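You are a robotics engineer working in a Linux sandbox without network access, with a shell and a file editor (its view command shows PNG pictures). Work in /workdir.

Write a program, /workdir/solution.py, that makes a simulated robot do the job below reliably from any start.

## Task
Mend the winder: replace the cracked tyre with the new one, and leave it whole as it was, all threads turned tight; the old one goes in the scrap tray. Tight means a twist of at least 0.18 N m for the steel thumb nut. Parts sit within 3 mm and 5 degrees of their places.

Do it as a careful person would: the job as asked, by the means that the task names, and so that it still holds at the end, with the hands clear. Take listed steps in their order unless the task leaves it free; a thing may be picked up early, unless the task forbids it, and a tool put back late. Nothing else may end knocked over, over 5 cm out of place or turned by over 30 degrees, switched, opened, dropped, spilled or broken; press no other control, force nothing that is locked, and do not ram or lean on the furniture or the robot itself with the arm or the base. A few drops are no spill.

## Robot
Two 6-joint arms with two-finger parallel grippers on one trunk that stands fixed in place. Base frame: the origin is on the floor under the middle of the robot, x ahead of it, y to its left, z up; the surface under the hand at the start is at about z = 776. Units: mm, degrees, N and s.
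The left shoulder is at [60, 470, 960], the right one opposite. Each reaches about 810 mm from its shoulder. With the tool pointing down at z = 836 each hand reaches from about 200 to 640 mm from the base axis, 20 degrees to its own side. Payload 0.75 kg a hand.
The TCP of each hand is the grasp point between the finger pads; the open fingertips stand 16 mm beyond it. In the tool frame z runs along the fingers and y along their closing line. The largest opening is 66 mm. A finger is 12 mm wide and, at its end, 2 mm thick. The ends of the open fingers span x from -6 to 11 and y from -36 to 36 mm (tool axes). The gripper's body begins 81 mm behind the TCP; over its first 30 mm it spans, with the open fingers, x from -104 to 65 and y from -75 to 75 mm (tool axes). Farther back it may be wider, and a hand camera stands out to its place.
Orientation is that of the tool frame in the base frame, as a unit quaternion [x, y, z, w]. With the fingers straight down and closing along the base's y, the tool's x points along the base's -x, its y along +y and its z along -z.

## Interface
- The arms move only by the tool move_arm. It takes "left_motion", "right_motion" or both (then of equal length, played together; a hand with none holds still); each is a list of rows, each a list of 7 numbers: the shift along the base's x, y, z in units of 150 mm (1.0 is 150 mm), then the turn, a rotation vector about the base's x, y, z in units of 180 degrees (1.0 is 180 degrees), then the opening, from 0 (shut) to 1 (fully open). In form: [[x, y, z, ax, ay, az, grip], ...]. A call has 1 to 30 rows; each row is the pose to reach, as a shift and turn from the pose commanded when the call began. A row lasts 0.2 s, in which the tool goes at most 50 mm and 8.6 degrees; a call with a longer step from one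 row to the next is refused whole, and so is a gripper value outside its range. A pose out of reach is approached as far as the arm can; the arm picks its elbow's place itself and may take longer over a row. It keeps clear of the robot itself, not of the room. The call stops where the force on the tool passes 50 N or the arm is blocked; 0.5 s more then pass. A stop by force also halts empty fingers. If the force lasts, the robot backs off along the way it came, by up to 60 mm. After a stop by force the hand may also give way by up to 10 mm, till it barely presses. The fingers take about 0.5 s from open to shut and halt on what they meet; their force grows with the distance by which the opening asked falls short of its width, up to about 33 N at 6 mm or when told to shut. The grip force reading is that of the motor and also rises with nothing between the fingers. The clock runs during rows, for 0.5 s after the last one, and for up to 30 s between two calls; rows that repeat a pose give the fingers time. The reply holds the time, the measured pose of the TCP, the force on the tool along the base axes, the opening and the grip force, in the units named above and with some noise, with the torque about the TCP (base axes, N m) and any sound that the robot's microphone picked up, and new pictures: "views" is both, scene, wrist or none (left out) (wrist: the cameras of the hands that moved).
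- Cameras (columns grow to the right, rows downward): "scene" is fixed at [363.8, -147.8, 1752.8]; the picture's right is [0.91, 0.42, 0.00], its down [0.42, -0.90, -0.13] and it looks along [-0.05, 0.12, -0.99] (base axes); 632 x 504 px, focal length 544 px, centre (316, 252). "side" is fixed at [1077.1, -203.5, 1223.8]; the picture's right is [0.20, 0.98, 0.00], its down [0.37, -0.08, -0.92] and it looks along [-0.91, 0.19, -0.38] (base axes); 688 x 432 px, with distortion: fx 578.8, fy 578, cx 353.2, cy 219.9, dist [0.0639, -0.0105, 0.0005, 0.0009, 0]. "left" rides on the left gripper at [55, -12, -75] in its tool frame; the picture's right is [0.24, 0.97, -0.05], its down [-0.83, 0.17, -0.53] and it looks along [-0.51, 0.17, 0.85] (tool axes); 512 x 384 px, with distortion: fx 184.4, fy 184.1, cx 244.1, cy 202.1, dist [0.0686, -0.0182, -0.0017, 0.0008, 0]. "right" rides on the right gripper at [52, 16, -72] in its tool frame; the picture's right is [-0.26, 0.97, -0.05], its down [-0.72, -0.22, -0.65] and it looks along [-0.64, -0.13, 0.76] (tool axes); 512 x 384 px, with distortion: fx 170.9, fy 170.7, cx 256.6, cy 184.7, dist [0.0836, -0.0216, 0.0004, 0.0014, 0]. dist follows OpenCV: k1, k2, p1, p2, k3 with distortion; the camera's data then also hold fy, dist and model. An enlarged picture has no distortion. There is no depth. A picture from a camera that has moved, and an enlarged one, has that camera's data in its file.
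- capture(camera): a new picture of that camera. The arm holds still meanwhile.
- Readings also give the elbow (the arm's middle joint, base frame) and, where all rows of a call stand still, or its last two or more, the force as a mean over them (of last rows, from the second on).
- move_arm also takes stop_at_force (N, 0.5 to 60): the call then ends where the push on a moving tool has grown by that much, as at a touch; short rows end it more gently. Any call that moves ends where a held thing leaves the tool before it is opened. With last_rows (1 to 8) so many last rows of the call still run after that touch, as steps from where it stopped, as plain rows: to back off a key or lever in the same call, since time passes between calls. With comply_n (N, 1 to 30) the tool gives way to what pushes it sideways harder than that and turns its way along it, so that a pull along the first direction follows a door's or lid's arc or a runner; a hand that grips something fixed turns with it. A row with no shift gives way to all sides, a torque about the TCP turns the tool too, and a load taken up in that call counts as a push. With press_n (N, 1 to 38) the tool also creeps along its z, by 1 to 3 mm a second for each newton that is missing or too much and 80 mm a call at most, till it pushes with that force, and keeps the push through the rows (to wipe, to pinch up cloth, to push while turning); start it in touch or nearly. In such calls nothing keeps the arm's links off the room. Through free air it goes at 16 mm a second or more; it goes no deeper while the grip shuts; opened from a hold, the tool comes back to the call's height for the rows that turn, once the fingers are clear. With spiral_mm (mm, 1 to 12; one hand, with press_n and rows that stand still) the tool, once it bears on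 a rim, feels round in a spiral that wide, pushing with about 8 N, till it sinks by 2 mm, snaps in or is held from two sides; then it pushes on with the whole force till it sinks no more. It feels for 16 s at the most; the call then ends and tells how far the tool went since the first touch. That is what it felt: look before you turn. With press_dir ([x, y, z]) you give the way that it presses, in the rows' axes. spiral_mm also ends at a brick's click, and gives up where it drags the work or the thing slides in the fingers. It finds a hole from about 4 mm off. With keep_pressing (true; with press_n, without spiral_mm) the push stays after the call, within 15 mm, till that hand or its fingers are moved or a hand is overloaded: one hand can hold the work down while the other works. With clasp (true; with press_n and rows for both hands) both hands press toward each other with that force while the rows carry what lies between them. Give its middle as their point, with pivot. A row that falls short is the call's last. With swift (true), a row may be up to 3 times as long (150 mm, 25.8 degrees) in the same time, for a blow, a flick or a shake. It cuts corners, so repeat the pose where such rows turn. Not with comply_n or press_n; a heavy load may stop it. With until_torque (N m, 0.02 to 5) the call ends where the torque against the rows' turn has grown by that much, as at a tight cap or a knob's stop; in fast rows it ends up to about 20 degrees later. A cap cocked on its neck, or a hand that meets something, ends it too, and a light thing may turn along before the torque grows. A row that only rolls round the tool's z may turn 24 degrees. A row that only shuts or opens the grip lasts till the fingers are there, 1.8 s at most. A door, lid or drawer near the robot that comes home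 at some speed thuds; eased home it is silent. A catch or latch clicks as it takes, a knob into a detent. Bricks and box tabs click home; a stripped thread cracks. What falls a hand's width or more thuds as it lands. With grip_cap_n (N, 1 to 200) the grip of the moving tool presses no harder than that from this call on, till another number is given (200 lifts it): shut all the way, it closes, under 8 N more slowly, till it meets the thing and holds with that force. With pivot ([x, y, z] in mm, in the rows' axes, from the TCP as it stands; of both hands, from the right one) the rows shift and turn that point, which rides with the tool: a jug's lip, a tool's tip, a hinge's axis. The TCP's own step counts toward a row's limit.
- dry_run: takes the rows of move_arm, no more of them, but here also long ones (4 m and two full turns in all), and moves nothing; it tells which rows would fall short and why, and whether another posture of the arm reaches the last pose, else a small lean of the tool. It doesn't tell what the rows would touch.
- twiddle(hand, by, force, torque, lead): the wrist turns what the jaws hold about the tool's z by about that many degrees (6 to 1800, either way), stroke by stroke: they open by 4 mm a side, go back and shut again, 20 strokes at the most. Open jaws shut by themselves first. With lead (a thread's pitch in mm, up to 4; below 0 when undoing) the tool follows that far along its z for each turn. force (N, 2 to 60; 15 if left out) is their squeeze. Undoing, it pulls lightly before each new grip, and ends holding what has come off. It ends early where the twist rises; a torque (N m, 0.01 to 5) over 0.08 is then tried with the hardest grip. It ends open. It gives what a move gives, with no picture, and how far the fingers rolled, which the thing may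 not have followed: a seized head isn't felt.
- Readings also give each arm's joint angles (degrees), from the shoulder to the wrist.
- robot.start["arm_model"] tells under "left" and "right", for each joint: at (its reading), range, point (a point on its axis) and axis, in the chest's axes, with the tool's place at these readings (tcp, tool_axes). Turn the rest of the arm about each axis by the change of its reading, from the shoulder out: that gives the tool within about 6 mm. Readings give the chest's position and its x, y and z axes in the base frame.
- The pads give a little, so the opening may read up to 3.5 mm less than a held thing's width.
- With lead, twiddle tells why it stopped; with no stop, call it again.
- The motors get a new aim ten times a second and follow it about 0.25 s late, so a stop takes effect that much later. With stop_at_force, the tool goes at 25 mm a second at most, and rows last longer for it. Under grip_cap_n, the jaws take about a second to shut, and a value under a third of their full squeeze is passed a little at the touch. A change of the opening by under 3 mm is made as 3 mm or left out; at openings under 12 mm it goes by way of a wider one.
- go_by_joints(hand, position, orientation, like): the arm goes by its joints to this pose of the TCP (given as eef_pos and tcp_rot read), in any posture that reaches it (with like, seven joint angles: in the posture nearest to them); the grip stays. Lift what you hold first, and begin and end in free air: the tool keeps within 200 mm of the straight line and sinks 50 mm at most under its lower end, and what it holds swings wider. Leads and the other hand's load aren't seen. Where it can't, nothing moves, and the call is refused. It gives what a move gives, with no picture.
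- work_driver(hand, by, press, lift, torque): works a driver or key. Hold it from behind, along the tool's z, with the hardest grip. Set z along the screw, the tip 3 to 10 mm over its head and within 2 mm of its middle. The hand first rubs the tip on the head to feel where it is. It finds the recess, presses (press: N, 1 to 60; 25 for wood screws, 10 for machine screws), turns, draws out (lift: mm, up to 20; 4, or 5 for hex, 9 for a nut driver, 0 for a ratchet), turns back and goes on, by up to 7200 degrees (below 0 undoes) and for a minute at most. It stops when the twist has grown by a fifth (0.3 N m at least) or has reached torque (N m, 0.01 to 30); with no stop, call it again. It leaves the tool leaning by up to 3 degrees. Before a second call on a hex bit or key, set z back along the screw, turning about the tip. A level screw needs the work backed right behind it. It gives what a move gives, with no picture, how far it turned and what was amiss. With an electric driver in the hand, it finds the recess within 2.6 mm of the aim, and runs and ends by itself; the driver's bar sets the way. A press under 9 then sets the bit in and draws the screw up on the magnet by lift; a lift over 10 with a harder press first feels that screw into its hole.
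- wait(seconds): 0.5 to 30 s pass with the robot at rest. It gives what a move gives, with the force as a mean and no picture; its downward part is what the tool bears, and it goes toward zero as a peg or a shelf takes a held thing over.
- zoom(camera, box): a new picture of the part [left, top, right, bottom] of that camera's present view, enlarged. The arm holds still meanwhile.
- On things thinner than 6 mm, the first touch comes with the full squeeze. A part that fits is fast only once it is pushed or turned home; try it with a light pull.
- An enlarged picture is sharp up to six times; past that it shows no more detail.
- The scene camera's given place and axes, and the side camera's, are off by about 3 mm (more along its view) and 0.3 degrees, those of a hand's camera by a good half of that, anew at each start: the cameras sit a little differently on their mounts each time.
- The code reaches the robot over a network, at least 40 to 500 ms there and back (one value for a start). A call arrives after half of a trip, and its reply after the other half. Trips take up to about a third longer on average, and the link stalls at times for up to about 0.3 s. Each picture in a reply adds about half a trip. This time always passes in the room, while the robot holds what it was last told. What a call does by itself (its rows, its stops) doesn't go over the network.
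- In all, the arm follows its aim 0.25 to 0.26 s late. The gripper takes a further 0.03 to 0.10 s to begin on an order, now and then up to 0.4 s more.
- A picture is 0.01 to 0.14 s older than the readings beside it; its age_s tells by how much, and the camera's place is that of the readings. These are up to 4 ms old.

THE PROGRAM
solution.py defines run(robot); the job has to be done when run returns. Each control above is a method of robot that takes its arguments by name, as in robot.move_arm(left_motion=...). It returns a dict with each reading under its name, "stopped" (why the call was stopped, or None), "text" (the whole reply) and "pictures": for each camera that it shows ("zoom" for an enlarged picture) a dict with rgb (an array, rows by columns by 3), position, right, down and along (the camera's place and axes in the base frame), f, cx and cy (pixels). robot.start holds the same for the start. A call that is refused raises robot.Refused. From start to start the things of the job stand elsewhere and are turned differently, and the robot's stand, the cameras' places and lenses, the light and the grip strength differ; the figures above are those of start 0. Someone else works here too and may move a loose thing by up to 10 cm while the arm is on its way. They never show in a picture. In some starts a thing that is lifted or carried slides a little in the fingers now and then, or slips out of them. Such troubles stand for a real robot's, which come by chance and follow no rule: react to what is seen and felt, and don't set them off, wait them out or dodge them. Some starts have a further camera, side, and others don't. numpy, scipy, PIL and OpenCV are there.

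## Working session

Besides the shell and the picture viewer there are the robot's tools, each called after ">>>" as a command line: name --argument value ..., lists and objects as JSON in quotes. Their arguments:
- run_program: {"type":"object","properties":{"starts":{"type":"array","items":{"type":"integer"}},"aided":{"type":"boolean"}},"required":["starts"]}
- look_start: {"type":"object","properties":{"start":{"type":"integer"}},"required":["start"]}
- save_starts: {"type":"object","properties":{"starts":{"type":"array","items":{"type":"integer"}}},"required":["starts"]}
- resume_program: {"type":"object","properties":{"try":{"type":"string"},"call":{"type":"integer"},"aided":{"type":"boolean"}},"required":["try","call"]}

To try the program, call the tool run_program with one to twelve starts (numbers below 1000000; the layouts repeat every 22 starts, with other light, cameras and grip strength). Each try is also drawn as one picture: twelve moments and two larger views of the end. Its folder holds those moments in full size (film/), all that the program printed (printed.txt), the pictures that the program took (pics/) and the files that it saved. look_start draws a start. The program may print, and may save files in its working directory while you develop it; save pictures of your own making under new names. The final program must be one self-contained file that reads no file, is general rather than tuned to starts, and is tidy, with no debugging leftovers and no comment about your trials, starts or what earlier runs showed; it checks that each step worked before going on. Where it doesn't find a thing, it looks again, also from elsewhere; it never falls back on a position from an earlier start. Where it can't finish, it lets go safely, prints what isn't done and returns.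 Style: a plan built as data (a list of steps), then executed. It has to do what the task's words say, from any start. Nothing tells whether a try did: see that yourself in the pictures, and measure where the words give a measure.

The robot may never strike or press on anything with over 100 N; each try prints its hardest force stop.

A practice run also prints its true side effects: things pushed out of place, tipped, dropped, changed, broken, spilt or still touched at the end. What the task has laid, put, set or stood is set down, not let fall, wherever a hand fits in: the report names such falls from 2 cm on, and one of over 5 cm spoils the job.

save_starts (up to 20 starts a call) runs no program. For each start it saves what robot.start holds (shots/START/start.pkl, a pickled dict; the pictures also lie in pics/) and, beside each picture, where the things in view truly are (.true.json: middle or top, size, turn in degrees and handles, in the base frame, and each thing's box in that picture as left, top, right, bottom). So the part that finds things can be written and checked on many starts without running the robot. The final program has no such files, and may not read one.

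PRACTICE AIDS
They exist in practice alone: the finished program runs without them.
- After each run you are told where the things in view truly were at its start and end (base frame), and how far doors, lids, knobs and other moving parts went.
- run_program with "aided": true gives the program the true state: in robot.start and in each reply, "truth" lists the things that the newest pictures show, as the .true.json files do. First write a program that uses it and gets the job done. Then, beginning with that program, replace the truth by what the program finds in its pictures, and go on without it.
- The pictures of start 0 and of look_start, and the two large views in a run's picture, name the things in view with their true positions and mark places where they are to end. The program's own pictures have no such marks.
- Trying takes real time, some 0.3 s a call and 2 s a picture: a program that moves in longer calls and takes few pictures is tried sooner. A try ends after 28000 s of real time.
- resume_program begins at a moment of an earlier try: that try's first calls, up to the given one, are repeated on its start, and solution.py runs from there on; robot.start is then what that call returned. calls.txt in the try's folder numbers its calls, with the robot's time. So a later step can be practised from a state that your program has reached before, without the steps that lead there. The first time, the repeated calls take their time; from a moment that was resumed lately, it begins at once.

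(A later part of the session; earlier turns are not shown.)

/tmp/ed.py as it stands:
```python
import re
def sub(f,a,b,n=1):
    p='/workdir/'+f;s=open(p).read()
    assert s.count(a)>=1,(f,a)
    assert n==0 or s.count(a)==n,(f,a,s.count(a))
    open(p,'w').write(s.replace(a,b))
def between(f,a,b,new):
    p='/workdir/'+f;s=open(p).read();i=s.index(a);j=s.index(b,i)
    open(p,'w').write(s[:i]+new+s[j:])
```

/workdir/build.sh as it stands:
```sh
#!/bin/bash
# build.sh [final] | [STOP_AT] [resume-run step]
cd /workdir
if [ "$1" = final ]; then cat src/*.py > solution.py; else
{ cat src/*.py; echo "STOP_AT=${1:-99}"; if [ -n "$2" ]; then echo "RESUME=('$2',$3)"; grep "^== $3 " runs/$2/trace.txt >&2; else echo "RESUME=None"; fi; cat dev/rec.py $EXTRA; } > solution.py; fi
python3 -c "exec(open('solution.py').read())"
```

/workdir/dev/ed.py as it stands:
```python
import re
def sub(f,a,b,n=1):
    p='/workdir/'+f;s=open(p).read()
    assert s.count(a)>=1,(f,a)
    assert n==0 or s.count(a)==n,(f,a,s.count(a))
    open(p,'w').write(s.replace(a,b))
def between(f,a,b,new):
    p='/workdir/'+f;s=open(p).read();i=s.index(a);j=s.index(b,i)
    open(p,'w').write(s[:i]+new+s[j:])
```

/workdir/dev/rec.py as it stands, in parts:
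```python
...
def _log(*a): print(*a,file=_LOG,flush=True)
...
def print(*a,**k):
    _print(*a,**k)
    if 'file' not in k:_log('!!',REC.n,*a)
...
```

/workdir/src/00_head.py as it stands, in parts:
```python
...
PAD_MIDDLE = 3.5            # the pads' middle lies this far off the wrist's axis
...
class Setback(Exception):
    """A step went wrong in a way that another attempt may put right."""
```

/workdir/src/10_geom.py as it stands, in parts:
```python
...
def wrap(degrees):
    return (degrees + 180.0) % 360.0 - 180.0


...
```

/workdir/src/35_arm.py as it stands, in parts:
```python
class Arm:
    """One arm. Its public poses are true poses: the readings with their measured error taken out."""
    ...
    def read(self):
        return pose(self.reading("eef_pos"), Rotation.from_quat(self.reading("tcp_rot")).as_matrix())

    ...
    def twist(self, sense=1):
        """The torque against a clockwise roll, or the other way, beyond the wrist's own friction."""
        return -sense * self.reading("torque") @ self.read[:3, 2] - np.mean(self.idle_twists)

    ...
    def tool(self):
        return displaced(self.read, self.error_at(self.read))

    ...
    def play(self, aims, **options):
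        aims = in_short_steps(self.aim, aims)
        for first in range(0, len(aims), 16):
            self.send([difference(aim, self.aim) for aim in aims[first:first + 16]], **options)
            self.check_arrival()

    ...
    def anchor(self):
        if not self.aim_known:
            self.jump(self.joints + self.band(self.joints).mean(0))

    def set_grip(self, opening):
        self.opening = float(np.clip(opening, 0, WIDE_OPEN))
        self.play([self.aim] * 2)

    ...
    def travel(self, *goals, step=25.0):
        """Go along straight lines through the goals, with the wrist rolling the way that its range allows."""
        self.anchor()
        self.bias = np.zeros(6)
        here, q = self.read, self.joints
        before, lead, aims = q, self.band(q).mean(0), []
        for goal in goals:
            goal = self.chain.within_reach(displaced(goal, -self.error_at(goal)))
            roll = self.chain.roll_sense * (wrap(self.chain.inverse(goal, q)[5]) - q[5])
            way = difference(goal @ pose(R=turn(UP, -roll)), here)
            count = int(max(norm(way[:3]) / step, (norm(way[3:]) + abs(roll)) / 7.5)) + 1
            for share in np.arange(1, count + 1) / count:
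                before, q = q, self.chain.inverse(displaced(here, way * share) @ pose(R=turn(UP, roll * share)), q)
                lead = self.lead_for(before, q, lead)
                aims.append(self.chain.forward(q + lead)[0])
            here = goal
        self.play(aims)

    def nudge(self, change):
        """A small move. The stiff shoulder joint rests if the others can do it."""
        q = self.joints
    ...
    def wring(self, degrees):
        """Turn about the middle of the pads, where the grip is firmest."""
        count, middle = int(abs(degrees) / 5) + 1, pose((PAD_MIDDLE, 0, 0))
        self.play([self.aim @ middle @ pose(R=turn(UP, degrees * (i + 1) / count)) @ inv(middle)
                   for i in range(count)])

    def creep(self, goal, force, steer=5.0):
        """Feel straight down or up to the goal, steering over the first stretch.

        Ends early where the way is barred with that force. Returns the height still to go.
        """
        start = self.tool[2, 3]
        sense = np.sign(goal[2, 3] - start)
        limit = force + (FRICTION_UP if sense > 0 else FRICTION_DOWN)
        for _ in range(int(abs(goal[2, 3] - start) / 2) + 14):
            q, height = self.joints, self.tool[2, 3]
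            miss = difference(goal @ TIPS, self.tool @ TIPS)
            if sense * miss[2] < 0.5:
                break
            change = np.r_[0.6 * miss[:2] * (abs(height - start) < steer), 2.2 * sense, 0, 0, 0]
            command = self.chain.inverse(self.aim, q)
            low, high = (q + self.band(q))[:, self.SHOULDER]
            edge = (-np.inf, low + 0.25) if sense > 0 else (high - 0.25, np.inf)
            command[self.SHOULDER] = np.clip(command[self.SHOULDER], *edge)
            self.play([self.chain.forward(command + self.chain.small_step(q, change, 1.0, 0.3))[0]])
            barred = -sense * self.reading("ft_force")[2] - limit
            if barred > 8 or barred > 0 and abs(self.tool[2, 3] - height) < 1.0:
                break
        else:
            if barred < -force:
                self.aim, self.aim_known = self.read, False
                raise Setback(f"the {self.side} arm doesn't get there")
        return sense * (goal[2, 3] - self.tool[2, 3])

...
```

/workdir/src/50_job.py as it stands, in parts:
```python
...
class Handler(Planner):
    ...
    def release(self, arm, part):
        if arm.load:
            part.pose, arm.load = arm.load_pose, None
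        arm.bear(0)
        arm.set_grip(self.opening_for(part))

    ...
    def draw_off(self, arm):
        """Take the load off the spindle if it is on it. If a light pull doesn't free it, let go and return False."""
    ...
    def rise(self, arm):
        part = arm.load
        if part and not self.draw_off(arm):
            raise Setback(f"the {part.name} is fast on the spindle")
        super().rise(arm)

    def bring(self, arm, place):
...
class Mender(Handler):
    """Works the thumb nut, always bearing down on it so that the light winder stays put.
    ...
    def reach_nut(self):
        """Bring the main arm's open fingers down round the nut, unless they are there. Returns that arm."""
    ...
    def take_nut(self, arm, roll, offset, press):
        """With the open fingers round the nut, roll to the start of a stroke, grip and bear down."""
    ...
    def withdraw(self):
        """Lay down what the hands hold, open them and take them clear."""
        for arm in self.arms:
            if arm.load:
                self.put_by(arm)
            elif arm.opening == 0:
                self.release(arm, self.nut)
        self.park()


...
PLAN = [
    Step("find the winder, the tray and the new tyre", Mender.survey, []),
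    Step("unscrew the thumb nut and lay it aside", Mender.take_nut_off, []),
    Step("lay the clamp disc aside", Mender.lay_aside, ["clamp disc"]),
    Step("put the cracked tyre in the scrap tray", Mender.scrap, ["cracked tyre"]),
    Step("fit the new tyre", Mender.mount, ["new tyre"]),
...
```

```bash
cd /workdir && python3 - <<'EOF'
exec(open('/workdir/dev/ed.py').read())
sub('src/35_arm.py','''            here = goal
        self.play(aims)
''','''            here = goal
        self.play(aims)
        if norm((here - self.read)[:3, 3]) > 20:
            self.give_up()
''')
sub('src/35_arm.py','''            if barred < -force:
                self.aim, self.aim_known = self.read, False
                raise Setback(f"the {self.side} arm doesn't get there")
''','''            if barred < -force:
                self.give_up()
''')
sub('src/35_arm.py','''    def set_grip(self, opening):''','''    def give_up(self):
        """Stop straining towards a pose that the arm is kept from."""
        self.aim, self.aim_known = self.read, False
        self.anchor()
        raise Setback(f"the {self.side} arm doesn't get there")

    def set_grip(self, opening):''')
sub('src/50_job.py','''        part = arm.load
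        if part and not self.draw_off(arm):
''','''        part = arm.load
        if not part and arm.opening == 0:
            self.release(arm, self.nut)
        if part and not self.draw_off(arm):
''')
sub('src/50_job.py','''            elif arm.opening == 0:
                self.release(arm, self.nut)
''','')
sub('src/50_job.py','Lay down what the hands hold, open them and take them clear.','Lay down what the hands hold, and take them clear.')
EOF
./build.sh
```

```text
(no output)
```

>>> run_program --starts '[221,231,232,233,234,235,236,237,238,239,240,241]'

```text
start 221: the program ran to its end; ended at 871 s after 556 calls; force stops 0; side effects: none; picture: runs/030_start221/film.png
truly, at the start (base frame, mm): table bobbin winder middle [403.0, 29.0, 807.0], turned -141.0 degrees; new tyre middle [431.0, -165.0, 788.0], turned 9.0 degrees; brass clamp disc middle [394.0, 22.0, 827.0], turned -141.0 degrees; steel thumb nut middle [394.0, 22.0, 838.0], turned -141.0 degrees; cracked tyre middle [394.0, 22.0, 818.0], turned -141.0 degrees; scrap top [496.0, 206.0, 779.0], turned 114.0 degrees; scrap tray middle [496.0, 206.0, 786.0], turned 114.0 degrees; spare tyre board middle [457.0, -169.0, 779.0], turned 43.0 degrees
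truly, at the end (base frame, mm): table bobbin winder middle [402.0, 29.0, 807.0], turned -149.0 degrees; new tyre middle [393.0, 23.0, 818.0], turned 22.0 degrees; brass clamp disc middle [393.0, 23.0, 827.0], turned 102.0 degrees; steel thumb nut middle [393.0, 23.0, 838.0], turned 15.0 degrees; cracked tyre middle [498.0, 206.0, 785.0], turned -156.0 degrees; scrap top [496.0, 206.0, 779.0], turned 114.0 degrees; tailors chalk middle [613.0, -585.0, 779.0], turned -99.0 degrees; steel ruler middle [636.0, -402.0, 776.0], turned 126.0 degrees; scrap tray middle [496.0, 206.0, 786.0], turned 114.0 degrees; spare tyre board middle [457.0, -169.0, 779.0], turned 43.0 degrees
The thumb nut holds 0.36 N m.
The winder is mended.

start 231: the program ran to its end; ended at 614 s after 520 calls; force stops 0; side effects: none; picture: runs/030_start231/film.png
truly, at the start (base frame, mm): table bobbin winder middle [405.0, -138.0, 823.0], turned -99.0 degrees; new tyre middle [461.0, 94.0, 802.0], turned -138.0 degrees; brass clamp disc middle [403.0, -150.0, 844.0], turned -99.0 degrees; steel thumb nut middle [403.0, -150.0, 856.0], turned -99.0 degrees; cracked tyre middle [403.0, -150.0, 834.0], turned -99.0 degrees; scrap top [403.0, -350.0, 793.0], turned -80.0 degrees; spare tyre board middle [493.0, 65.0, 793.0], turned -81.0 degrees; scrap tray middle [403.0, -350.0, 800.0], turned -80.0 degrees
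truly, at the end (base frame, mm): table bobbin winder middle [398.0, -144.0, 823.0], turned -100.0 degrees; new tyre middle [396.0, -156.0, 834.0], turned -130.0 degrees; brass clamp disc middle [396.0, -155.0, 844.0], turned -125.0 degrees; steel thumb nut middle [396.0, -155.0, 855.0], turned -126.0 degrees; cracked tyre middle [406.0, -351.0, 799.0], turned -125.0 degrees; scrap top [403.0, -350.0, 793.0], turned -80.0 degrees; scrap tray middle [403.0, -350.0, 800.0], turned -80.0 degrees; steel ruler middle [602.0, -525.0, 790.0], turned 126.0 degrees
The thumb nut holds 0.37 N m.
The winder is mended.

start 232: the program ran to its end; ended at 807 s after 564 calls; force stops 0; side effects: none; picture: runs/030_start232/film.png
truly, at the start (base frame, mm): table bobbin winder middle [418.0, 9.0, 813.0], turned -83.0 degrees; new tyre middle [403.0, -160.0, 793.0], turned 69.0 degrees; brass clamp disc middle [419.0, -3.0, 835.0], turned -83.0 degrees; steel thumb nut middle [419.0, -3.0, 846.0], turned -83.0 degrees; cracked tyre middle [419.0, -3.0, 825.0], turned -83.0 degrees; scrap top [448.0, 184.0, 784.0], turned -84.0 degrees; spare tyre board middle [428.0, -194.0, 784.0], turned -93.0 degrees; scrap tray middle [448.0, 184.0, 790.0], turned -84.0 degrees
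truly, at the end (base frame, mm): table bobbin winder middle [412.0, -1.0, 813.0], turned -85.0 degrees; new tyre middle [413.0, -12.0, 825.0], turned 66.0 degrees; brass clamp disc middle [413.0, -12.0, 834.0], turned -76.0 degrees; steel thumb nut middle [413.0, -13.0, 846.0], turned -161.0 degrees; cracked tyre middle [451.0, 183.0, 789.0], turned -93.0 degrees; scrap top [448.0, 184.0, 784.0], turned -84.0 degrees; spare tyre board middle [427.0, -194.0, 784.0], turned -93.0 degrees; scrap tray middle [448.0, 184.0, 790.0], turned -84.0 degrees; iron heat dial middle [674.0, 691.0, 869.0], turned to 0.0 degrees (shut 0.0, open 270.0); steel ruler middle [662.0, -407.0, 780.0], turned 130.0 degrees; tailors chalk middle [656.0, -672.0, 784.0], turned -16.0 degrees
truly, parts that move: iron heat dial turns from 0 (shut) to 270 (open) degrees: 0 at the start, 0 to 0 on the way, 0 at the end
put the clamp disc back: the clamp disc is not where it was
The thumb nut holds 0.32 N m.
The winder is mended.

start 233: the program ran to its end; ended at 627 s after 525 calls; force stops 0; side effects: none; picture: runs/030_start233/film.png
truly, at the start (base frame, mm): table bobbin winder middle [422.0, -1.0, 821.0], turned -104.0 degrees; new tyre middle [577.0, 179.0, 800.0], turned 111.0 degrees; brass clamp disc middle [419.0, -12.0, 841.0], turned -104.0 degrees; steel thumb nut middle [419.0, -12.0, 852.0], turned -104.0 degrees; cracked tyre middle [419.0, -12.0, 832.0], turned -104.0 degrees; scrap top [453.0, -226.0, 791.0], turned -101.0 degrees; spare tyre board middle [575.0, 142.0, 791.0], turned -103.0 degrees; scrap tray middle [453.0, -226.0, 798.0], turned -101.0 degrees
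truly, at the end (base frame, mm): table bobbin winder middle [414.0, -18.0, 821.0], turned -104.0 degrees; new tyre middle [412.0, -29.0, 832.0], turned 73.0 degrees; brass clamp disc middle [412.0, -29.0, 841.0], turned 175.0 degrees; steel thumb nut middle [411.0, -29.0, 852.0], turned -108.0 degrees; cracked tyre middle [455.0, -226.0, 797.0], turned -124.0 degrees; scrap top [454.0, -225.0, 792.0], turned -101.0 degrees; steel ruler middle [615.0, -466.0, 788.0], turned 114.0 degrees; scrap tray middle [454.0, -225.0, 798.0], turned -101.0 degrees; tailors chalk middle [609.0, -728.0, 791.0], turned -52.0 degrees; dotted cloth strip middle [460.0, -879.0, 788.0], its own corners [[396.0, -966.0, 788.0], [462.0, -984.0, 789.0], [520.0, -793.0, 788.0], [454.0, -774.0, 788.0]], 100% lying open
The thumb nut holds 0.36 N m.
The winder is mended.

start 234: the program ran to its end; ended at 662 s after 584 calls; force stops 0; side effects: none; picture: runs/030_start234/film.png
truly, at the start (base frame, mm): table bobbin winder middle [476.0, -51.0, 811.0], turned -88.0 degrees; new tyre middle [382.0, 61.0, 792.0], turned -47.0 degrees; brass clamp disc middle [477.0, -62.0, 831.0], turned -88.0 degrees; steel thumb nut middle [477.0, -62.0, 841.0], turned -88.0 degrees; cracked tyre middle [477.0, -62.0, 821.0], turned -88.0 degrees; scrap top [394.0, -299.0, 783.0], turned -67.0 degrees; spare tyre board middle [377.0, 104.0, 783.0], turned -63.0 degrees; scrap tray middle [394.0, -299.0, 790.0], turned -67.0 degrees; steel washer middle [691.0, -139.0, 781.0], turned 121.0 degrees; steel washer middle [713.0, -305.0, 781.0], turned 51.0 degrees; steel ruler middle [606.0, -478.0, 780.0], turned 128.0 degrees
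truly, at the end (base frame, mm): table bobbin winder middle [476.0, -54.0, 811.0], turned -90.0 degrees; new tyre middle [476.0, -65.0, 821.0], turned -70.0 degrees; brass clamp disc middle [476.0, -64.0, 830.0], turned 21.0 degrees; steel thumb nut middle [476.0, -65.0, 841.0], turned -81.0 degrees; cracked tyre middle [387.0, -301.0, 788.0], turned -101.0 degrees; scrap top [394.0, -299.0, 783.0], turned -67.0 degrees; scrap tray middle [394.0, -299.0, 790.0], turned -67.0 degrees; steel ruler middle [606.0, -478.0, 780.0], turned 128.0 degrees; tailors chalk middle [594.0, -677.0, 783.0], turned -83.0 degrees; iron middle [671.0, 626.0, 857.0], turned 18.0 degrees; silicone iron rest middle [670.0, 626.0, 782.0], turned -72.0 degrees
truly, parts that move: iron heat dial turns from 0 (shut) to 270 (open) degrees: 0 at the start, 0 to 0 on the way, 0 at the end
The thumb nut holds 0.33 N m.
The winder is mended.

start 235: the program ran to its end; ended at 748 s after 611 calls; force stops 0; side effects: none; picture: runs/030_start235/film.png
truly, at the start (base frame, mm): table bobbin winder middle [476.0, 75.0, 804.0], turned -85.0 degrees; new tyre middle [582.0, 180.0, 785.0], turned 131.0 degrees; brass clamp disc middle [477.0, 64.0, 824.0], turned -85.0 degrees; steel thumb nut middle [477.0, 64.0, 835.0], turned -85.0 degrees; cracked tyre middle [477.0, 64.0, 815.0], turned -85.0 degrees; scrap top [461.0, -124.0, 776.0], turned -104.0 degrees; spare tyre board middle [609.0, 232.0, 776.0], turned -87.0 degrees; scrap tray middle [461.0, -124.0, 784.0], turned -104.0 degrees
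truly, at the end (base frame, mm): table bobbin winder middle [468.0, 75.0, 804.0], turned -94.0 degrees; new tyre middle [467.0, 63.0, 815.0], turned 110.0 degrees; brass clamp disc middle [467.0, 63.0, 824.0], turned 157.0 degrees; steel thumb nut middle [467.0, 64.0, 835.0], turned -78.0 degrees; cracked tyre middle [465.0, -122.0, 782.0], turned -123.0 degrees; scrap top [462.0, -122.0, 776.0], turned -104.0 degrees; tailors chalk middle [587.0, -636.0, 776.0], turned -125.0 degrees; dotted cloth strip middle [500.0, -768.0, 773.0], its own corners [[441.0, -858.0, 773.0], [508.0, -873.0, 773.0], [556.0, -678.0, 773.0], [489.0, -663.0, 773.0]], 100% lying open; paper ball middle [529.0, 808.0, 784.0], turned -49.0 degrees; start key middle [671.0, -747.0, 958.0], slid to -0.0 (shut 0.0, open 3.0); steel ruler middle [634.0, -347.0, 773.0], turned 117.0 degrees
truly, parts that move: start key slides from 0 (shut) to 3 (open) mm: -0 at the start, -0 to -0 on the way, -0 at the end
lay the clamp disc aside: the clamp disc slipped out of the fingers
screw the thumb nut on: the thumb nut is not where it was
The thumb nut holds 0.31 N m.
The winder is mended.

start 236: the program ran to its end; ended at 737 s after 570 calls; force stops 0; side effects: none; picture: runs/030_start236/film.png
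truly, at the start (base frame, mm): table bobbin winder middle [432.0, 23.0, 815.0], turned -105.0 degrees; new tyre middle [481.0, -206.0, 795.0], turned -80.0 degrees; brass clamp disc middle [429.0, 11.0, 836.0], turned -105.0 degrees; steel thumb nut middle [429.0, 11.0, 848.0], turned -105.0 degrees; cracked tyre middle [429.0, 11.0, 827.0], turned -105.0 degrees; scrap top [507.0, 247.0, 786.0], turned 95.0 degrees; spare tyre board middle [480.0, -217.0, 786.0], turned 96.0 degrees; scrap tray middle [507.0, 247.0, 792.0], turned 95.0 degrees
truly, at the end (base frame, mm): table bobbin winder middle [423.0, 39.0, 815.0], turned -107.0 degrees; new tyre middle [420.0, 28.0, 827.0], turned -65.0 degrees; brass clamp disc middle [420.0, 28.0, 836.0], turned -167.0 degrees; steel thumb nut middle [420.0, 28.0, 848.0], turned -157.0 degrees; cracked tyre middle [506.0, 249.0, 791.0], turned -92.0 degrees; scrap top [506.0, 247.0, 786.0], turned 95.0 degrees; scrap tray middle [506.0, 247.0, 792.0], turned 95.0 degrees; tailors chalk middle [622.0, -638.0, 785.0], turned -40.0 degrees; spare tyre board middle [479.0, -217.0, 786.0], turned 96.0 degrees
The thumb nut holds 0.33 N m.
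The winder is mended.

start 237: the program ran to its end; ended at 862 s after 526 calls; force stops 0; side effects: none; picture: runs/030_start237/film.png
truly, at the start (base frame, mm): table bobbin winder middle [416.0, -3.0, 805.0], turned -84.0 degrees; new tyre middle [546.0, -243.0, 786.0], turned 105.0 degrees; brass clamp disc middle [418.0, -14.0, 825.0], turned -84.0 degrees; steel thumb nut middle [418.0, -14.0, 836.0], turned -84.0 degrees; cracked tyre middle [418.0, -14.0, 816.0], turned -84.0 degrees; scrap top [461.0, 234.0, 777.0], turned -71.0 degrees; scrap tray middle [461.0, 234.0, 785.0], turned -71.0 degrees; spare tyre board middle [545.0, -242.0, 777.0], turned -68.0 degrees
truly, at the end (base frame, mm): table bobbin winder middle [409.0, -13.0, 805.0], turned -86.0 degrees; new tyre middle [409.0, -24.0, 816.0], turned 126.0 degrees; brass clamp disc middle [409.0, -24.0, 825.0], turned -22.0 degrees; steel thumb nut middle [409.0, -24.0, 836.0], turned -164.0 degrees; cracked tyre middle [460.0, 248.0, 782.0], turned -59.0 degrees; scrap top [461.0, 234.0, 777.0], turned -71.0 degrees; paper ball middle [257.0, 677.0, 785.0], turned -27.0 degrees; scrap tray middle [461.0, 234.0, 785.0], turned -71.0 degrees; spare tyre board middle [545.0, -242.0, 777.0], turned -68.0 degrees; iron heat dial middle [642.0, 754.0, 857.0], turned to 0.0 degrees (shut 0.0, open 270.0)
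truly, parts that move: iron heat dial turns from 0 (shut) to 270 (open) degrees: 0 at the start, 0 to 0 on the way, 0 at the end
The thumb nut holds 0.37 N m.
The winder is mended.

start 238: the program ran to its end; ended at 694 s after 558 calls; force stops 0; side effects: none; picture: runs/030_start238/film.png
truly, at the start (base frame, mm): table bobbin winder middle [446.0, 44.0, 817.0], turned -121.0 degrees; new tyre middle [402.0, 277.0, 796.0], turned 123.0 degrees; brass clamp disc middle [440.0, 33.0, 838.0], turned -121.0 degrees; steel thumb nut middle [440.0, 33.0, 849.0], turned -121.0 degrees; cracked tyre middle [440.0, 33.0, 828.0], turned -121.0 degrees; scrap top [396.0, -143.0, 787.0], turned -124.0 degrees; scrap tray middle [396.0, -143.0, 794.0], turned -124.0 degrees; spare tyre board middle [396.0, 276.0, 787.0], turned -92.0 degrees; steel washer middle [683.0, -14.0, 785.0], turned 120.0 degrees; steel ruler middle [597.0, -353.0, 783.0], turned 128.0 degrees
truly, at the end (base frame, mm): table bobbin winder middle [436.0, 53.0, 817.0], turned -127.0 degrees; new tyre middle [430.0, 43.0, 828.0], turned 66.0 degrees; brass clamp disc middle [429.0, 43.0, 838.0], turned 179.0 degrees; steel thumb nut middle [429.0, 43.0, 849.0], turned 3.0 degrees; cracked tyre middle [390.0, -152.0, 792.0], turned -136.0 degrees; scrap top [397.0, -143.0, 787.0], turned -124.0 degrees; spare tyre board middle [396.0, 276.0, 787.0], turned -92.0 degrees; tailors chalk middle [635.0, -573.0, 786.0], turned -62.0 degrees; steel ruler middle [597.0, -353.0, 783.0], turned 128.0 degrees; dotted cloth strip middle [543.0, -791.0, 784.0], its own corners [[501.0, -890.0, 784.0], [569.0, -893.0, 784.0], [581.0, -693.0, 784.0], [512.0, -691.0, 784.0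]], 100% lying open; dotted tie cloth middle [670.0, 458.0, 796.0], its own corners [[520.0, 573.0, 796.0], [526.0, 351.0, 796.0], [805.0, 355.0, 796.0], [801.0, 576.0, 799.0]], 100% lying open; scrap tray middle [397.0, -143.0, 794.0], turned -124.0 degrees; pressing mat middle [691.0, 461.0, 789.0], turned -89.0 degrees
The thumb nut holds 0.37 N m.
The winder is mended.

start 239: the program ran to its end; ended at 632 s after 564 calls; force stops 0; side effects: none; picture: runs/030_start239/film.png
truly, at the start (base frame, mm): table bobbin winder middle [408.0, -20.0, 805.0], turned -68.0 degrees; new tyre middle [397.0, -257.0, 785.0], turned -8.0 degrees; brass clamp disc middle [412.0, -31.0, 827.0], turned -68.0 degrees; steel thumb nut middle [412.0, -31.0, 838.0], turned -68.0 degrees; cracked tyre middle [412.0, -31.0, 817.0], turned -68.0 degrees; scrap top [396.0, 204.0, 775.0], turned 101.0 degrees; spare tyre board middle [411.0, -205.0, 775.0], turned 87.0 degrees; scrap tray middle [396.0, 204.0, 782.0], turned 101.0 degrees; steel washer middle [696.0, -69.0, 774.0], turned 123.0 degrees
truly, at the end (base frame, mm): table bobbin winder middle [400.0, -30.0, 805.0], turned -70.0 degrees; new tyre middle [404.0, -42.0, 817.0], turned 16.0 degrees; brass clamp disc middle [404.0, -41.0, 826.0], turned -78.0 degrees; steel thumb nut middle [404.0, -41.0, 838.0], turned 92.0 degrees; cracked tyre middle [395.0, 203.0, 781.0], turned -52.0 degrees; scrap top [396.0, 204.0, 775.0], turned 101.0 degrees; tailors chalk middle [604.0, -597.0, 775.0], turned -74.0 degrees; scrap tray middle [396.0, 204.0, 782.0], turned 101.0 degrees; spare tyre board middle [411.0, -205.0, 775.0], turned 87.0 degrees; steel ruler middle [623.0, -412.0,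 772.0], turned 130.0 degrees; iron middle [638.0, 689.0, 850.0], turned -5.0 degrees; dotted tie cloth middle [664.0, 402.0, 784.0], its own corners [[510.0, 511.0, 784.0], [525.0, 289.0, 784.0], [804.0, 303.0, 784.0], [790.0, 525.0, 787.0]], 100% lying open; silicone iron rest middle [638.0, 689.0, 774.0], turned -95.0 degrees
truly, parts that move: iron heat dial turns from 0 (shut) to 270 (open) degrees: 0 at the start, 0 to 0 on the way, 0 at the end
The thumb nut holds 0.34 N m.
The winder is mended.

start 240: the program ran to its end; ended at 748 s after 517 calls; force stops 0; side effects: none; picture: runs/030_start240/film.png
truly, at the start (base frame, mm): table bobbin winder middle [453.0, -70.0, 819.0], turned -85.0 degrees; new tyre middle [532.0, 178.0, 799.0], turned -99.0 degrees; brass clamp disc middle [454.0, -81.0, 840.0], turned -85.0 degrees; steel thumb nut middle [454.0, -81.0, 851.0], turned -85.0 degrees; cracked tyre middle [454.0, -81.0, 830.0], turned -85.0 degrees; scrap top [501.0, -266.0, 790.0], turned -88.0 degrees; scrap tray middle [501.0, -266.0, 797.0], turned -88.0 degrees; spare tyre board middle [510.0, 140.0, 790.0], turned -72.0 degrees
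truly, at the end (base frame, mm): table bobbin winder middle [444.0, -77.0, 819.0], turned -86.0 degrees; new tyre middle [445.0, -89.0, 830.0], turned -119.0 degrees; brass clamp disc middle [445.0, -88.0, 840.0], turned -70.0 degrees; steel thumb nut middle [445.0, -89.0, 851.0], turned 157.0 degrees; cracked tyre middle [501.0, -264.0, 795.0], turned -106.0 degrees; scrap top [501.0, -266.0, 790.0], turned -88.0 degrees; paper ball middle [361.0, 615.0, 797.0], turned -36.0 degrees; scrap tray middle [501.0, -266.0, 797.0], turned -88.0 degrees
The thumb nut holds 0.37 N m.
The winder is mended.

start 241: the program ran to its end; ended at 672 s after 536 calls; force stops 0; side effects: none; picture: runs/030_start241/film.png
truly, at the start (base frame, mm): table bobbin winder middle [433.0, 62.0, 806.0], turned -99.0 degrees; new tyre middle [523.0, 223.0, 787.0], turned 28.0 degrees; brass clamp disc middle [432.0, 50.0, 826.0], turned -99.0 degrees; steel thumb nut middle [432.0, 50.0, 837.0], turned -99.0 degrees; cracked tyre middle [432.0, 50.0, 817.0], turned -99.0 degrees; scrap top [526.0, -179.0, 778.0], turned -81.0 degrees; scrap tray middle [526.0, -179.0, 785.0], turned -81.0 degrees; spare tyre board middle [508.0, 235.0, 778.0], turned -120.0 degrees
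truly, at the end (base frame, mm): table bobbin winder middle [427.0, 72.0, 806.0], turned -103.0 degrees; new tyre middle [424.0, 61.0, 817.0], turned 4.0 degrees; brass clamp disc middle [424.0, 60.0, 826.0], turned 178.0 degrees; steel thumb nut middle [424.0, 61.0, 837.0], turned -7.0 degrees; cracked tyre middle [537.0, -173.0, 783.0], turned -126.0 degrees; scrap top [527.0, -179.0, 778.0], turned -81.0 degrees; spare tyre board middle [508.0, 235.0, 778.0], turned -120.0 degrees
screw the thumb nut on: the thumb nut is not where it was
The thumb nut holds 0.38 N m.
The winder is mended.
```

```bash
cd /workdir && cat > dev/x_tight.py <<'EOF'
def _ang():
    t=REC.truth
    return wrap(t['steel thumb nut']['yaw']-t['table bobbin winder']['yaw'])
_wr=Arm.wring
def _wring(s,d):
    _wr(s,d);tw=s.twist(np.sign(d))
    if abs(d)<10:
        s.robot.capture(camera=s.side)
        _log('   ANG %d %.0f %.3f z %.1f'%(d,_ang(),tw,s.tool[2,3]-M.table))
Arm.wring=_wring
_t=Mender.tighten
def _tight(s):
    _t(s);arm=s.main
    s.take_nut(arm,-40,PAD_MIDDLE,6.5)
    for i in range(20): arm.wring(-4)
    s.release(arm,s.nut)
PLAN[8]=_PLAN[8]=PLAN[8]._replace(action=_tight)
EOF
EXTRA=dev/x_tight.py ./build.sh
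```

```text
(no output)
```

>>> run_program --starts '[227,228,229,232,235]' --aided true

```text
start 227: the program ran to its end; ended at 872 s after 599 calls; force stops 0; side effects: none; picture: runs/031_start227/film.png
truly, at the start (base frame, mm): table bobbin winder middle [403.0, 89.0, 822.0], turned -103.0 degrees; new tyre middle [483.0, 266.0, 795.0], turned 27.0 degrees; brass clamp disc middle [400.0, 78.0, 843.0], turned -103.0 degrees; steel thumb nut middle [400.0, 78.0, 854.0], turned -103.0 degrees; cracked tyre middle [400.0, 78.0, 833.0], turned -103.0 degrees; scrap top [462.0, -168.0, 794.0], turned -88.0 degrees; scrap tray middle [462.0, -168.0, 801.0], turned -88.0 degrees; spare tyre board middle [419.0, 320.0, 793.0], turned -122.0 degrees; steel ruler middle [668.0, -313.0, 790.0], turned 130.0 degrees
truly, at the end (base frame, mm): table bobbin winder middle [394.0, 103.0, 822.0], turned -107.0 degrees; new tyre middle [391.0, 92.0, 833.0], turned -28.0 degrees; brass clamp disc middle [391.0, 92.0, 843.0], turned -179.0 degrees; steel thumb nut middle [390.0, 92.0, 854.0], turned 32.0 degrees; cracked tyre middle [466.0, -169.0, 799.0], turned -129.0 degrees; scrap top [464.0, -169.0, 794.0], turned -88.0 degrees; spare tyre board middle [419.0, 320.0, 793.0], turned -122.0 degrees; tailors chalk middle [638.0, -546.0, 793.0], turned -66.0 degrees; scrap tray middle [464.0, -169.0, 801.0], turned -88.0 degrees
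lay the clamp disc aside: something has been put on the free place
The thumb nut holds 0.35 N m.
The winder is mended.

start 228: the program ran to its end; ended at 759 s after 589 calls; force stops 0; side effects: none; picture: runs/031_start228/film.png
truly, at the start (base frame, mm): table bobbin winder middle [418.0, -55.0, 808.0], turned -93.0 degrees; new tyre middle [450.0, -251.0, 789.0], turned 27.0 degrees; brass clamp disc middle [418.0, -66.0, 828.0], turned -93.0 degrees; steel thumb nut middle [418.0, -66.0, 838.0], turned -93.0 degrees; cracked tyre middle [418.0, -66.0, 819.0], turned -93.0 degrees; scrap top [449.0, 199.0, 780.0], turned 12.0 degrees; scrap tray middle [449.0, 199.0, 787.0], turned 12.0 degrees; spare tyre board middle [488.0, -239.0, 780.0], turned -88.0 degrees
truly, at the end (base frame, mm): table bobbin winder middle [413.0, -61.0, 808.0], turned -93.0 degrees; new tyre middle [413.0, -72.0, 818.0], turned 46.0 degrees; brass clamp disc middle [413.0, -72.0, 828.0], turned -69.0 degrees; steel thumb nut middle [413.0, -73.0, 838.0], turned 131.0 degrees; cracked tyre middle [453.0, 198.0, 785.0], turned -71.0 degrees; scrap top [449.0, 198.0, 780.0], turned 12.0 degrees; spare tyre board middle [488.0, -239.0, 780.0], turned -88.0 degrees; scrap tray middle [449.0, 198.0, 787.0], turned 12.0 degrees; dotted tie cloth middle [682.0, 409.0, 789.0], its own corners [[519.0, 505.0, 790.0], [551.0, 285.0, 789.0], [828.0, 323.0, 789.0], [797.0, 542.0, 792.0]], 100% lying open
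The thumb nut holds 0.35 N m.
The winder is mended.

start 229: the program ran to its end; ended at 798 s after 606 calls; force stops 0; side effects: none; picture: runs/031_start229/film.png
truly, at the start (base frame, mm): table bobbin winder middle [425.0, -26.0, 823.0], turned -88.0 degrees; new tyre middle [550.0, 206.0, 795.0], turned -166.0 degrees; brass clamp disc middle [426.0, -38.0, 843.0], turned -88.0 degrees; steel thumb nut middle [426.0, -38.0, 854.0], turned -88.0 degrees; cracked tyre middle [426.0, -38.0, 834.0], turned -88.0 degrees; scrap top [418.0, -258.0, 794.0], turned -112.0 degrees; scrap tray middle [418.0, -258.0, 800.0], turned -112.0 degrees; spare tyre board middle [473.0, 222.0, 794.0], turned 103.0 degrees; steel ruler middle [620.0, -454.0, 790.0], turned 119.0 degrees
truly, at the end (base frame, mm): table bobbin winder middle [425.0, -38.0, 823.0], turned -79.0 degrees; new tyre middle [427.0, -49.0, 834.0], turned 80.0 degrees; brass clamp disc middle [427.0, -49.0, 843.0], turned -78.0 degrees; steel thumb nut middle [427.0, -49.0, 854.0], turned 179.0 degrees; cracked tyre middle [417.0, -260.0, 799.0], turned -111.0 degrees; scrap top [419.0, -258.0, 794.0], turned -112.0 degrees; scrap tray middle [419.0, -258.0, 800.0], turned -112.0 degrees; tailors chalk middle [567.0, -703.0, 793.0], turned -89.0 degrees; steel ruler middle [620.0, -454.0, 790.0], turned 119.0 degrees; spare tyre board middle [473.0, 222.0, 794.0], turned 103.0 degrees
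The thumb nut holds 0.32 N m.
The winder is mended.

start 232: the program ran to its end; ended at 816 s after 607 calls; force stops 0; side effects: none; picture: runs/031_start232/film.png
truly, at the start (base frame, mm): table bobbin winder middle [418.0, 9.0, 813.0], turned -83.0 degrees; new tyre middle [403.0, -160.0, 793.0], turned 69.0 degrees; brass clamp disc middle [419.0, -3.0, 835.0], turned -83.0 degrees; steel thumb nut middle [419.0, -3.0, 846.0], turned -83.0 degrees; cracked tyre middle [419.0, -3.0, 825.0], turned -83.0 degrees; scrap top [448.0, 184.0, 784.0], turned -84.0 degrees; spare tyre board middle [428.0, -194.0, 784.0], turned -93.0 degrees; scrap tray middle [448.0, 184.0, 790.0], turned -84.0 degrees
truly, at the end (base frame, mm): table bobbin winder middle [411.0, -5.0, 813.0], turned -83.0 degrees; new tyre middle [412.0, -16.0, 825.0], turned 89.0 degrees; brass clamp disc middle [412.0, -16.0, 834.0], turned -46.0 degrees; steel thumb nut middle [412.0, -17.0, 846.0], turned -103.0 degrees; cracked tyre middle [451.0, 184.0, 789.0], turned -72.0 degrees; scrap top [448.0, 184.0, 784.0], turned -84.0 degrees; spare tyre board middle [427.0, -194.0, 784.0], turned -93.0 degrees; scrap tray middle [448.0, 184.0, 790.0], turned -84.0 degrees; iron heat dial middle [674.0, 691.0, 869.0], turned to 0.0 degrees (shut 0.0, open 270.0); steel ruler middle [662.0, -407.0, 780.0], turned 130.0 degrees; tailors chalk middle [656.0, -672.0, 784.0], turned -16.0 degrees
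truly, parts that move: iron heat dial turns from 0 (shut) to 270 (open) degrees: 0 at the start, 0 to 0 on the way, 0 at the end
The thumb nut holds 0.31 N m.
The winder is mended.

start 235: the program ran to its end; ended at 718 s after 645 calls; force stops 0; side effects: none; picture: runs/031_start235/film.png
truly, at the start (base frame, mm): table bobbin winder middle [476.0, 75.0, 804.0], turned -85.0 degrees; new tyre middle [582.0, 180.0, 785.0], turned 131.0 degrees; brass clamp disc middle [477.0, 64.0, 824.0], turned -85.0 degrees; steel thumb nut middle [477.0, 64.0, 835.0], turned -85.0 degrees; cracked tyre middle [477.0, 64.0, 815.0], turned -85.0 degrees; scrap top [461.0, -124.0, 776.0], turned -104.0 degrees; spare tyre board middle [609.0, 232.0, 776.0], turned -87.0 degrees; scrap tray middle [461.0, -124.0, 784.0], turned -104.0 degrees
truly, at the end (base frame, mm): table bobbin winder middle [470.0, 76.0, 804.0], turned -90.0 degrees; new tyre middle [470.0, 65.0, 815.0], turned 104.0 degrees; brass clamp disc middle [470.0, 65.0, 824.0], turned -179.0 degrees; steel thumb nut middle [470.0, 65.0, 835.0], turned -176.0 degrees; cracked tyre middle [466.0, -123.0, 782.0], turned -125.0 degrees; scrap top [462.0, -123.0, 776.0], turned -104.0 degrees; tailors chalk middle [587.0, -636.0, 776.0], turned -125.0 degrees; dotted cloth strip middle [500.0, -768.0, 773.0], its own corners [[441.0, -858.0, 773.0], [508.0, -873.0, 773.0], [556.0, -678.0, 773.0], [489.0, -663.0, 773.0]], 100% lying open; paper ball middle [529.0, 808.0, 784.0], turned -49.0 degrees; steel ruler middle [634.0, -347.0, 773.0], turned 117.0 degrees; start key middle [671.0, -747.0, 958.0], slid to -0.0 (shut 0.0, open 3.0)
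truly, parts that move: start key slides from 0 (shut) to 3 (open) mm: -0 at the start, -0 to -0 on the way, -0 at the end
lay the clamp disc aside: the clamp disc slipped out of the fingers
The thumb nut holds 0.34 N m.
The winder is mended.
```

```bash
cd /workdir && python3 - <<'EOF'
import glob,re,numpy as np
for d in sorted(glob.glob('runs/031_start*')):
    tr=open(d+'/trace.txt').read()
    A=np.array(re.findall(r'ANG (\S+) (\S+) (\S+) z (\S+)',tr),float)
    a=-np.degrees(np.unwrap(np.radians(A[:,1])));a-=a[0]
    print(d)
    for s in(5,-4):
        m=A[:,0]==s
        print('  ',' '.join('%d:%.0f'%(x,100*t) for x,t in zip(a[m],A[m,2])))
    print('   z',' '.join('%.0f'%z for z in A[A[:,0]==5,3]))
    print('   yaw',' '.join(l.split()[-1] for l in tr[tr.index('== 8'):].split('\n') if 'sight err' in l))
EOF
```

```text
runs/031_start227
   0:3 1:13 5:12 9:17 14:23 18:25 24:26 27:28 32:28 36:29 41:37 45:40 47:34 49:30 49:17 49:11
   49:30 48:22 47:27 47:14 47:12 46:23 45:29 42:29 38:28 34:24 30:22 26:28 22:18 18:21 14:16 9:25 5:16 2:14 -2:15 -6:11
   z 78 77 77 78 77 77 77 77 77 77 77 77 77 76 75 75
   yaw -105.4 -105.1 -105.0 -104.9 -104.9 -104.8 -104.7 -104.7 -104.6 -104.5 -104.7 -104.6 -104.4 -104.6 -104.6 -105.1 -105.1 -105.8 -104.9 -105.3
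runs/031_start228
   0:3 2:20 7:17 10:16 14:25 19:30 23:31 26:33 30:32 35:36 40:38 41:34 42:29 42:19 43:-4 43:14
   41:32 38:31 34:33 29:28 25:24 21:22 18:29 14:20 10:18 5:18 1:18 -2:18 -6:16 -10:18 -14:14 -18:18 -22:17 -26:14 -31:12 -35:18
   z 76 75 76 76 76 75 75 74 74 74 74 74 73 73 72 71
   yaw -95.0 -94.2 -94.2 -94.3 -94.3 -94.2 -94.4 -94.3 -94.4 -94.4 -94.3 -94.3 -94.4 -94.5 -94.5 -94.6 -94.5 -94.9 -94.3 -94.8
runs/031_start229
   0:18 5:24 9:25 14:33 19:30 24:38 25:28 26:24 26:20 27:19 27:8 27:15 29:26 33:25 38:27 43:27
   42:20 42:30 41:30 40:36 40:36 39:36 38:34 37:27 36:30 34:18 30:22 26:15 22:19 18:19 14:18 10:17 6:19 2:19 -2:19 -6:19
   z 78 78 79 79 78 78 78 77 76 76 75 74 74 74 74 74
   yaw -87.0 -87.3 -87.4 -87.3 -87.3 -87.3 -87.5 -90.0 -91.3 -91.6 -91.6 -91.6 -91.6 -91.4 -91.6 -91.6 -91.8 -90.9 -90.1 -78.2
runs/031_start232
   0:6 0:-4 0:7 3:21 7:20 12:21 16:22 21:26 25:26 30:33 34:28 37:36 38:29 39:26 39:13 40:11
   40:16 39:26 38:12 38:14 37:17 36:7 36:22 32:24 29:17 25:21 21:21 17:22 13:18 9:19 5:18 1:18 -3:13 -7:18 -11:20 -14:19
   z 80 79 78 78 77 78 77 77 77 77 77 76 76 76 75 75
   yaw -83.4 -84.1 -83.6 -83.5 -83.8 -83.5 -83.6 -83.5 -83.6 -83.4 -83.5 -83.4 -83.3 -84.6 -85.4 -85.4 -85.6 -85.7 -86.0 -85.6 -83.2
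runs/031_start235
   0:23 4:23 9:21 13:28 18:28 18:19 20:17 20:15 20:27 23:30 27:34 31:41 32:31 33:29 36:27 41:31
   40:23 40:14 39:9 39:19 39:38 36:42 33:40 29:35 25:34 22:27 18:27 13:28 9:25 5:21 1:20 -3:17 -7:15 -11:16 -14:14 -19:12
   z 76 76 75 76 76 75 74 74 73 73 73 73 72 71 71 71
   yaw -89.4 -89.0 -89.1 -89.0 -89.1 -89.1 -89.1 -89.1 -89.0 -89.1 -89.0 -89.0 -89.0 -89.0 -89.1 -88.9 -89.0 -89.4 -89.2 -89.4
```

```bash
cd /workdir && cat > dev/x_tight2.py <<'EOF'
def _ang():
    t=REC.truth
    return wrap(t['steel thumb nut']['yaw']-t['table bobbin winder']['yaw']),wrap(t['brass clamp disc']['yaw']-t['table bobbin winder']['yaw'])
_wr=Arm.wring
def _wring(s,d):
    _wr(s,d);tw=s.twist(np.sign(d))
    s.robot.capture(camera=s.side)
    _log('   ANG %d %.0f %.0f %.3f z %.1f'%(d,*_ang(),tw,s.tool[2,3]-M.table))
Arm.wring=_wring
def _tight(s):
    arm=s.reach_nut();_log('idle',arm.idle_twists)
    for sense in(-1,-1,1,1,1,-1,-1,-1,-1):
        s.take_nut(arm,40*sense,PAD_MIDDLE,6.5)
        for i in range(16): arm.wring(5*sense)
        s.release(arm,s.nut)
    for sense in(1,-1):
        for i in range(16): arm.wring(5*sense)
PLAN[8]=_PLAN[8]=PLAN[8]._replace(action=_tight)
EOF
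EXTRA=dev/x_tight2.py ./build.sh 9 031_start228 8
```

```text
== 8 tighten the thumb nut call 464
```

>>> resume_program --try "031_start228" --call 464 --aided true

```text
start 228: the program ran to its end; ended at 1037 s after 445 calls; force stops 0; side effects: the hand isn't clear of bw disc; bw nut was turned back after it was tightened; picture: runs/032_start228/film.png
truly, at the start (base frame, mm): table bobbin winder middle [418.0, -55.0, 808.0], turned -93.0 degrees; new tyre middle [450.0, -251.0, 789.0], turned 27.0 degrees; brass clamp disc middle [418.0, -66.0, 828.0], turned -93.0 degrees; steel thumb nut middle [418.0, -66.0, 838.0], turned -93.0 degrees; cracked tyre middle [418.0, -66.0, 819.0], turned -93.0 degrees; scrap top [449.0, 199.0, 780.0], turned 12.0 degrees; scrap tray middle [449.0, 199.0, 787.0], turned 12.0 degrees; spare tyre board middle [488.0, -239.0, 780.0], turned -88.0 degrees
truly, at the end (base frame, mm): table bobbin winder middle [413.0, -62.0, 808.0], turned -93.0 degrees; new tyre middle [413.0, -73.0, 819.0], turned 48.0 degrees; brass clamp disc middle [413.0, -73.0, 828.0], turned -67.0 degrees; steel thumb nut middle [413.0, -74.0, 839.0], turned -2.0 degrees; cracked tyre middle [453.0, 198.0, 785.0], turned -71.0 degrees; scrap top [449.0, 198.0, 780.0], turned 12.0 degrees; spare tyre board middle [488.0, -239.0, 780.0], turned -88.0 degrees; scrap tray middle [449.0, 198.0, 787.0], turned 12.0 degrees; steel washer middle [752.0, -58.0, 778.0], turned 127.0 degrees; steel washer middle [793.0, -221.0, 778.0], turned 57.0 degrees; dotted tie cloth middle [682.0, 409.0, 789.0], its own corners [[519.0, 505.0, 790.0], [551.0, 285.0, 789.0], [828.0, 323.0, 789.0], [797.0, 542.0, 792.0]], 100% lying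 open
```

```bash
cd /workdir && grep idle runs/032_start228/trace.txt; python3 - <<'EOF'
import glob,re,numpy as np
tr=open('runs/032_start228/trace.txt').read()
A=np.array(re.findall(r'ANG (\S+) (\S+) (\S+) (\S+) z (\S+)',tr),float)
a=-np.degrees(np.unwrap(np.radians(A[:,1])));a-=a[0]
for i in range(0,len(A),16):
    m=slice(i,i+16)
    print('%+d'%A[i,0],' '.join('%d:%.0f'%(x,100*t) for x,t in zip(a[m],A[m,3])),'| z %.0f-%.0f'%(A[i,4],A[i+15,4]),'mean %.3f'%A[m,3].mean())
EOF
```

```text
idle [0.04, np.float64(-2.291030963933613e-05), np.float64(-0.04491297485762523), np.float64(0.013860603321748934), np.float64(-0.004367270332367586), np.float64(0.07980650911103697), np.float64(-0.02918041343808778), np.float64(-0.010671069394971528), np.float64(-0.03462033709146111), np.float64(-0.0037683067895724833), np.float64(0.0618629870825025), np.float64(-0.0008714356698456238), np.float64(0.03764884996955052), np.float64(-0.0005487867082999094), np.float64(-0.0248388721953326), np.float64(0.004144061590911819), np.float64(0.02454503229319741)]
-5 0:9 0:10 -1:14 -6:16 -11:16 -16:13 -21:16 -25:12 -30:18 -35:9 -40:12 -45:9 -50:12 -54:14 -60:13 -65:7 | z 75-73 mean 0.124
-5 -70:9 -74:8 -80:7 -85:5 -90:8 -95:8 -100:6 -105:3 -110:6 -115:6 -120:2 -125:9 -130:5 -135:3 -140:2 -145:5 | z 76-76 mean 0.058
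+5 -140:-1 -135:-2 -130:6 -125:1 -120:3 -115:2 -110:-1 -106:0 -101:1 -96:1 -91:-0 -87:7 -82:2 -77:10 -73:8 -69:6 | z 76-73 mean 0.028
+5 -64:4 -59:12 -54:3 -49:9 -43:8 -39:8 -34:6 -30:10 -24:7 -19:13 -14:10 -10:11 -4:12 0:21 5:16 10:22 | z 76-75 mean 0.108
+5 14:25 15:16 16:7 16:10 16:20 21:24 25:29 29:31 34:32 38:35 41:36 43:34 43:30 45:22 45:16 45:9 | z 76-71 mean 0.236
-5 42:37 37:33 32:29 29:21 25:25 20:29 15:20 10:25 5:20 0:21 -5:16 -10:20 -15:16 -20:15 -25:12 -30:15 | z 76-75 mean 0.221
-5 -30:13 -32:15 -36:13 -41:18 -45:12 -51:16 -56:20 -61:15 -65:14 -71:10 -74:15 -81:12 -85:8 -90:10 -95:12 -100:6 | z 76-75 mean 0.129
-5 -105:7 -110:6 -115:9 -120:7 -126:6 -131:6 -135:4 -140:7 -146:4 -151:6 -156:9 -161:12 -167:11 -172:7 -177:10 -184:6 | z 78-76 mean 0.073
-5 -189:10 -194:7 -198:8 -203:8 -208:8 -213:5 -218:3 -223:6 -228:1 -233:4 -238:6 -243:10 -248:13 -252:6 -257:12 -262:7 | z 76-74 mean 0.071
+5 -262:4 -262:4 -262:-0 -262:1 -262:4 -262:4 -262:1 -262:6 -262:4 -262:2 -262:4 -262:5 -262:4 -262:2 -262:5 -262:3 | z 74-74 mean 0.034
-5 -262:3 -262:-2 -262:2 -262:2 -262:3 -262:4 -262:4 -262:8 -262:2 -262:6 -262:-2 -262:8 -262:4 -262:7 -262:6 -262:4 | z 77-77 mean 0.037
```

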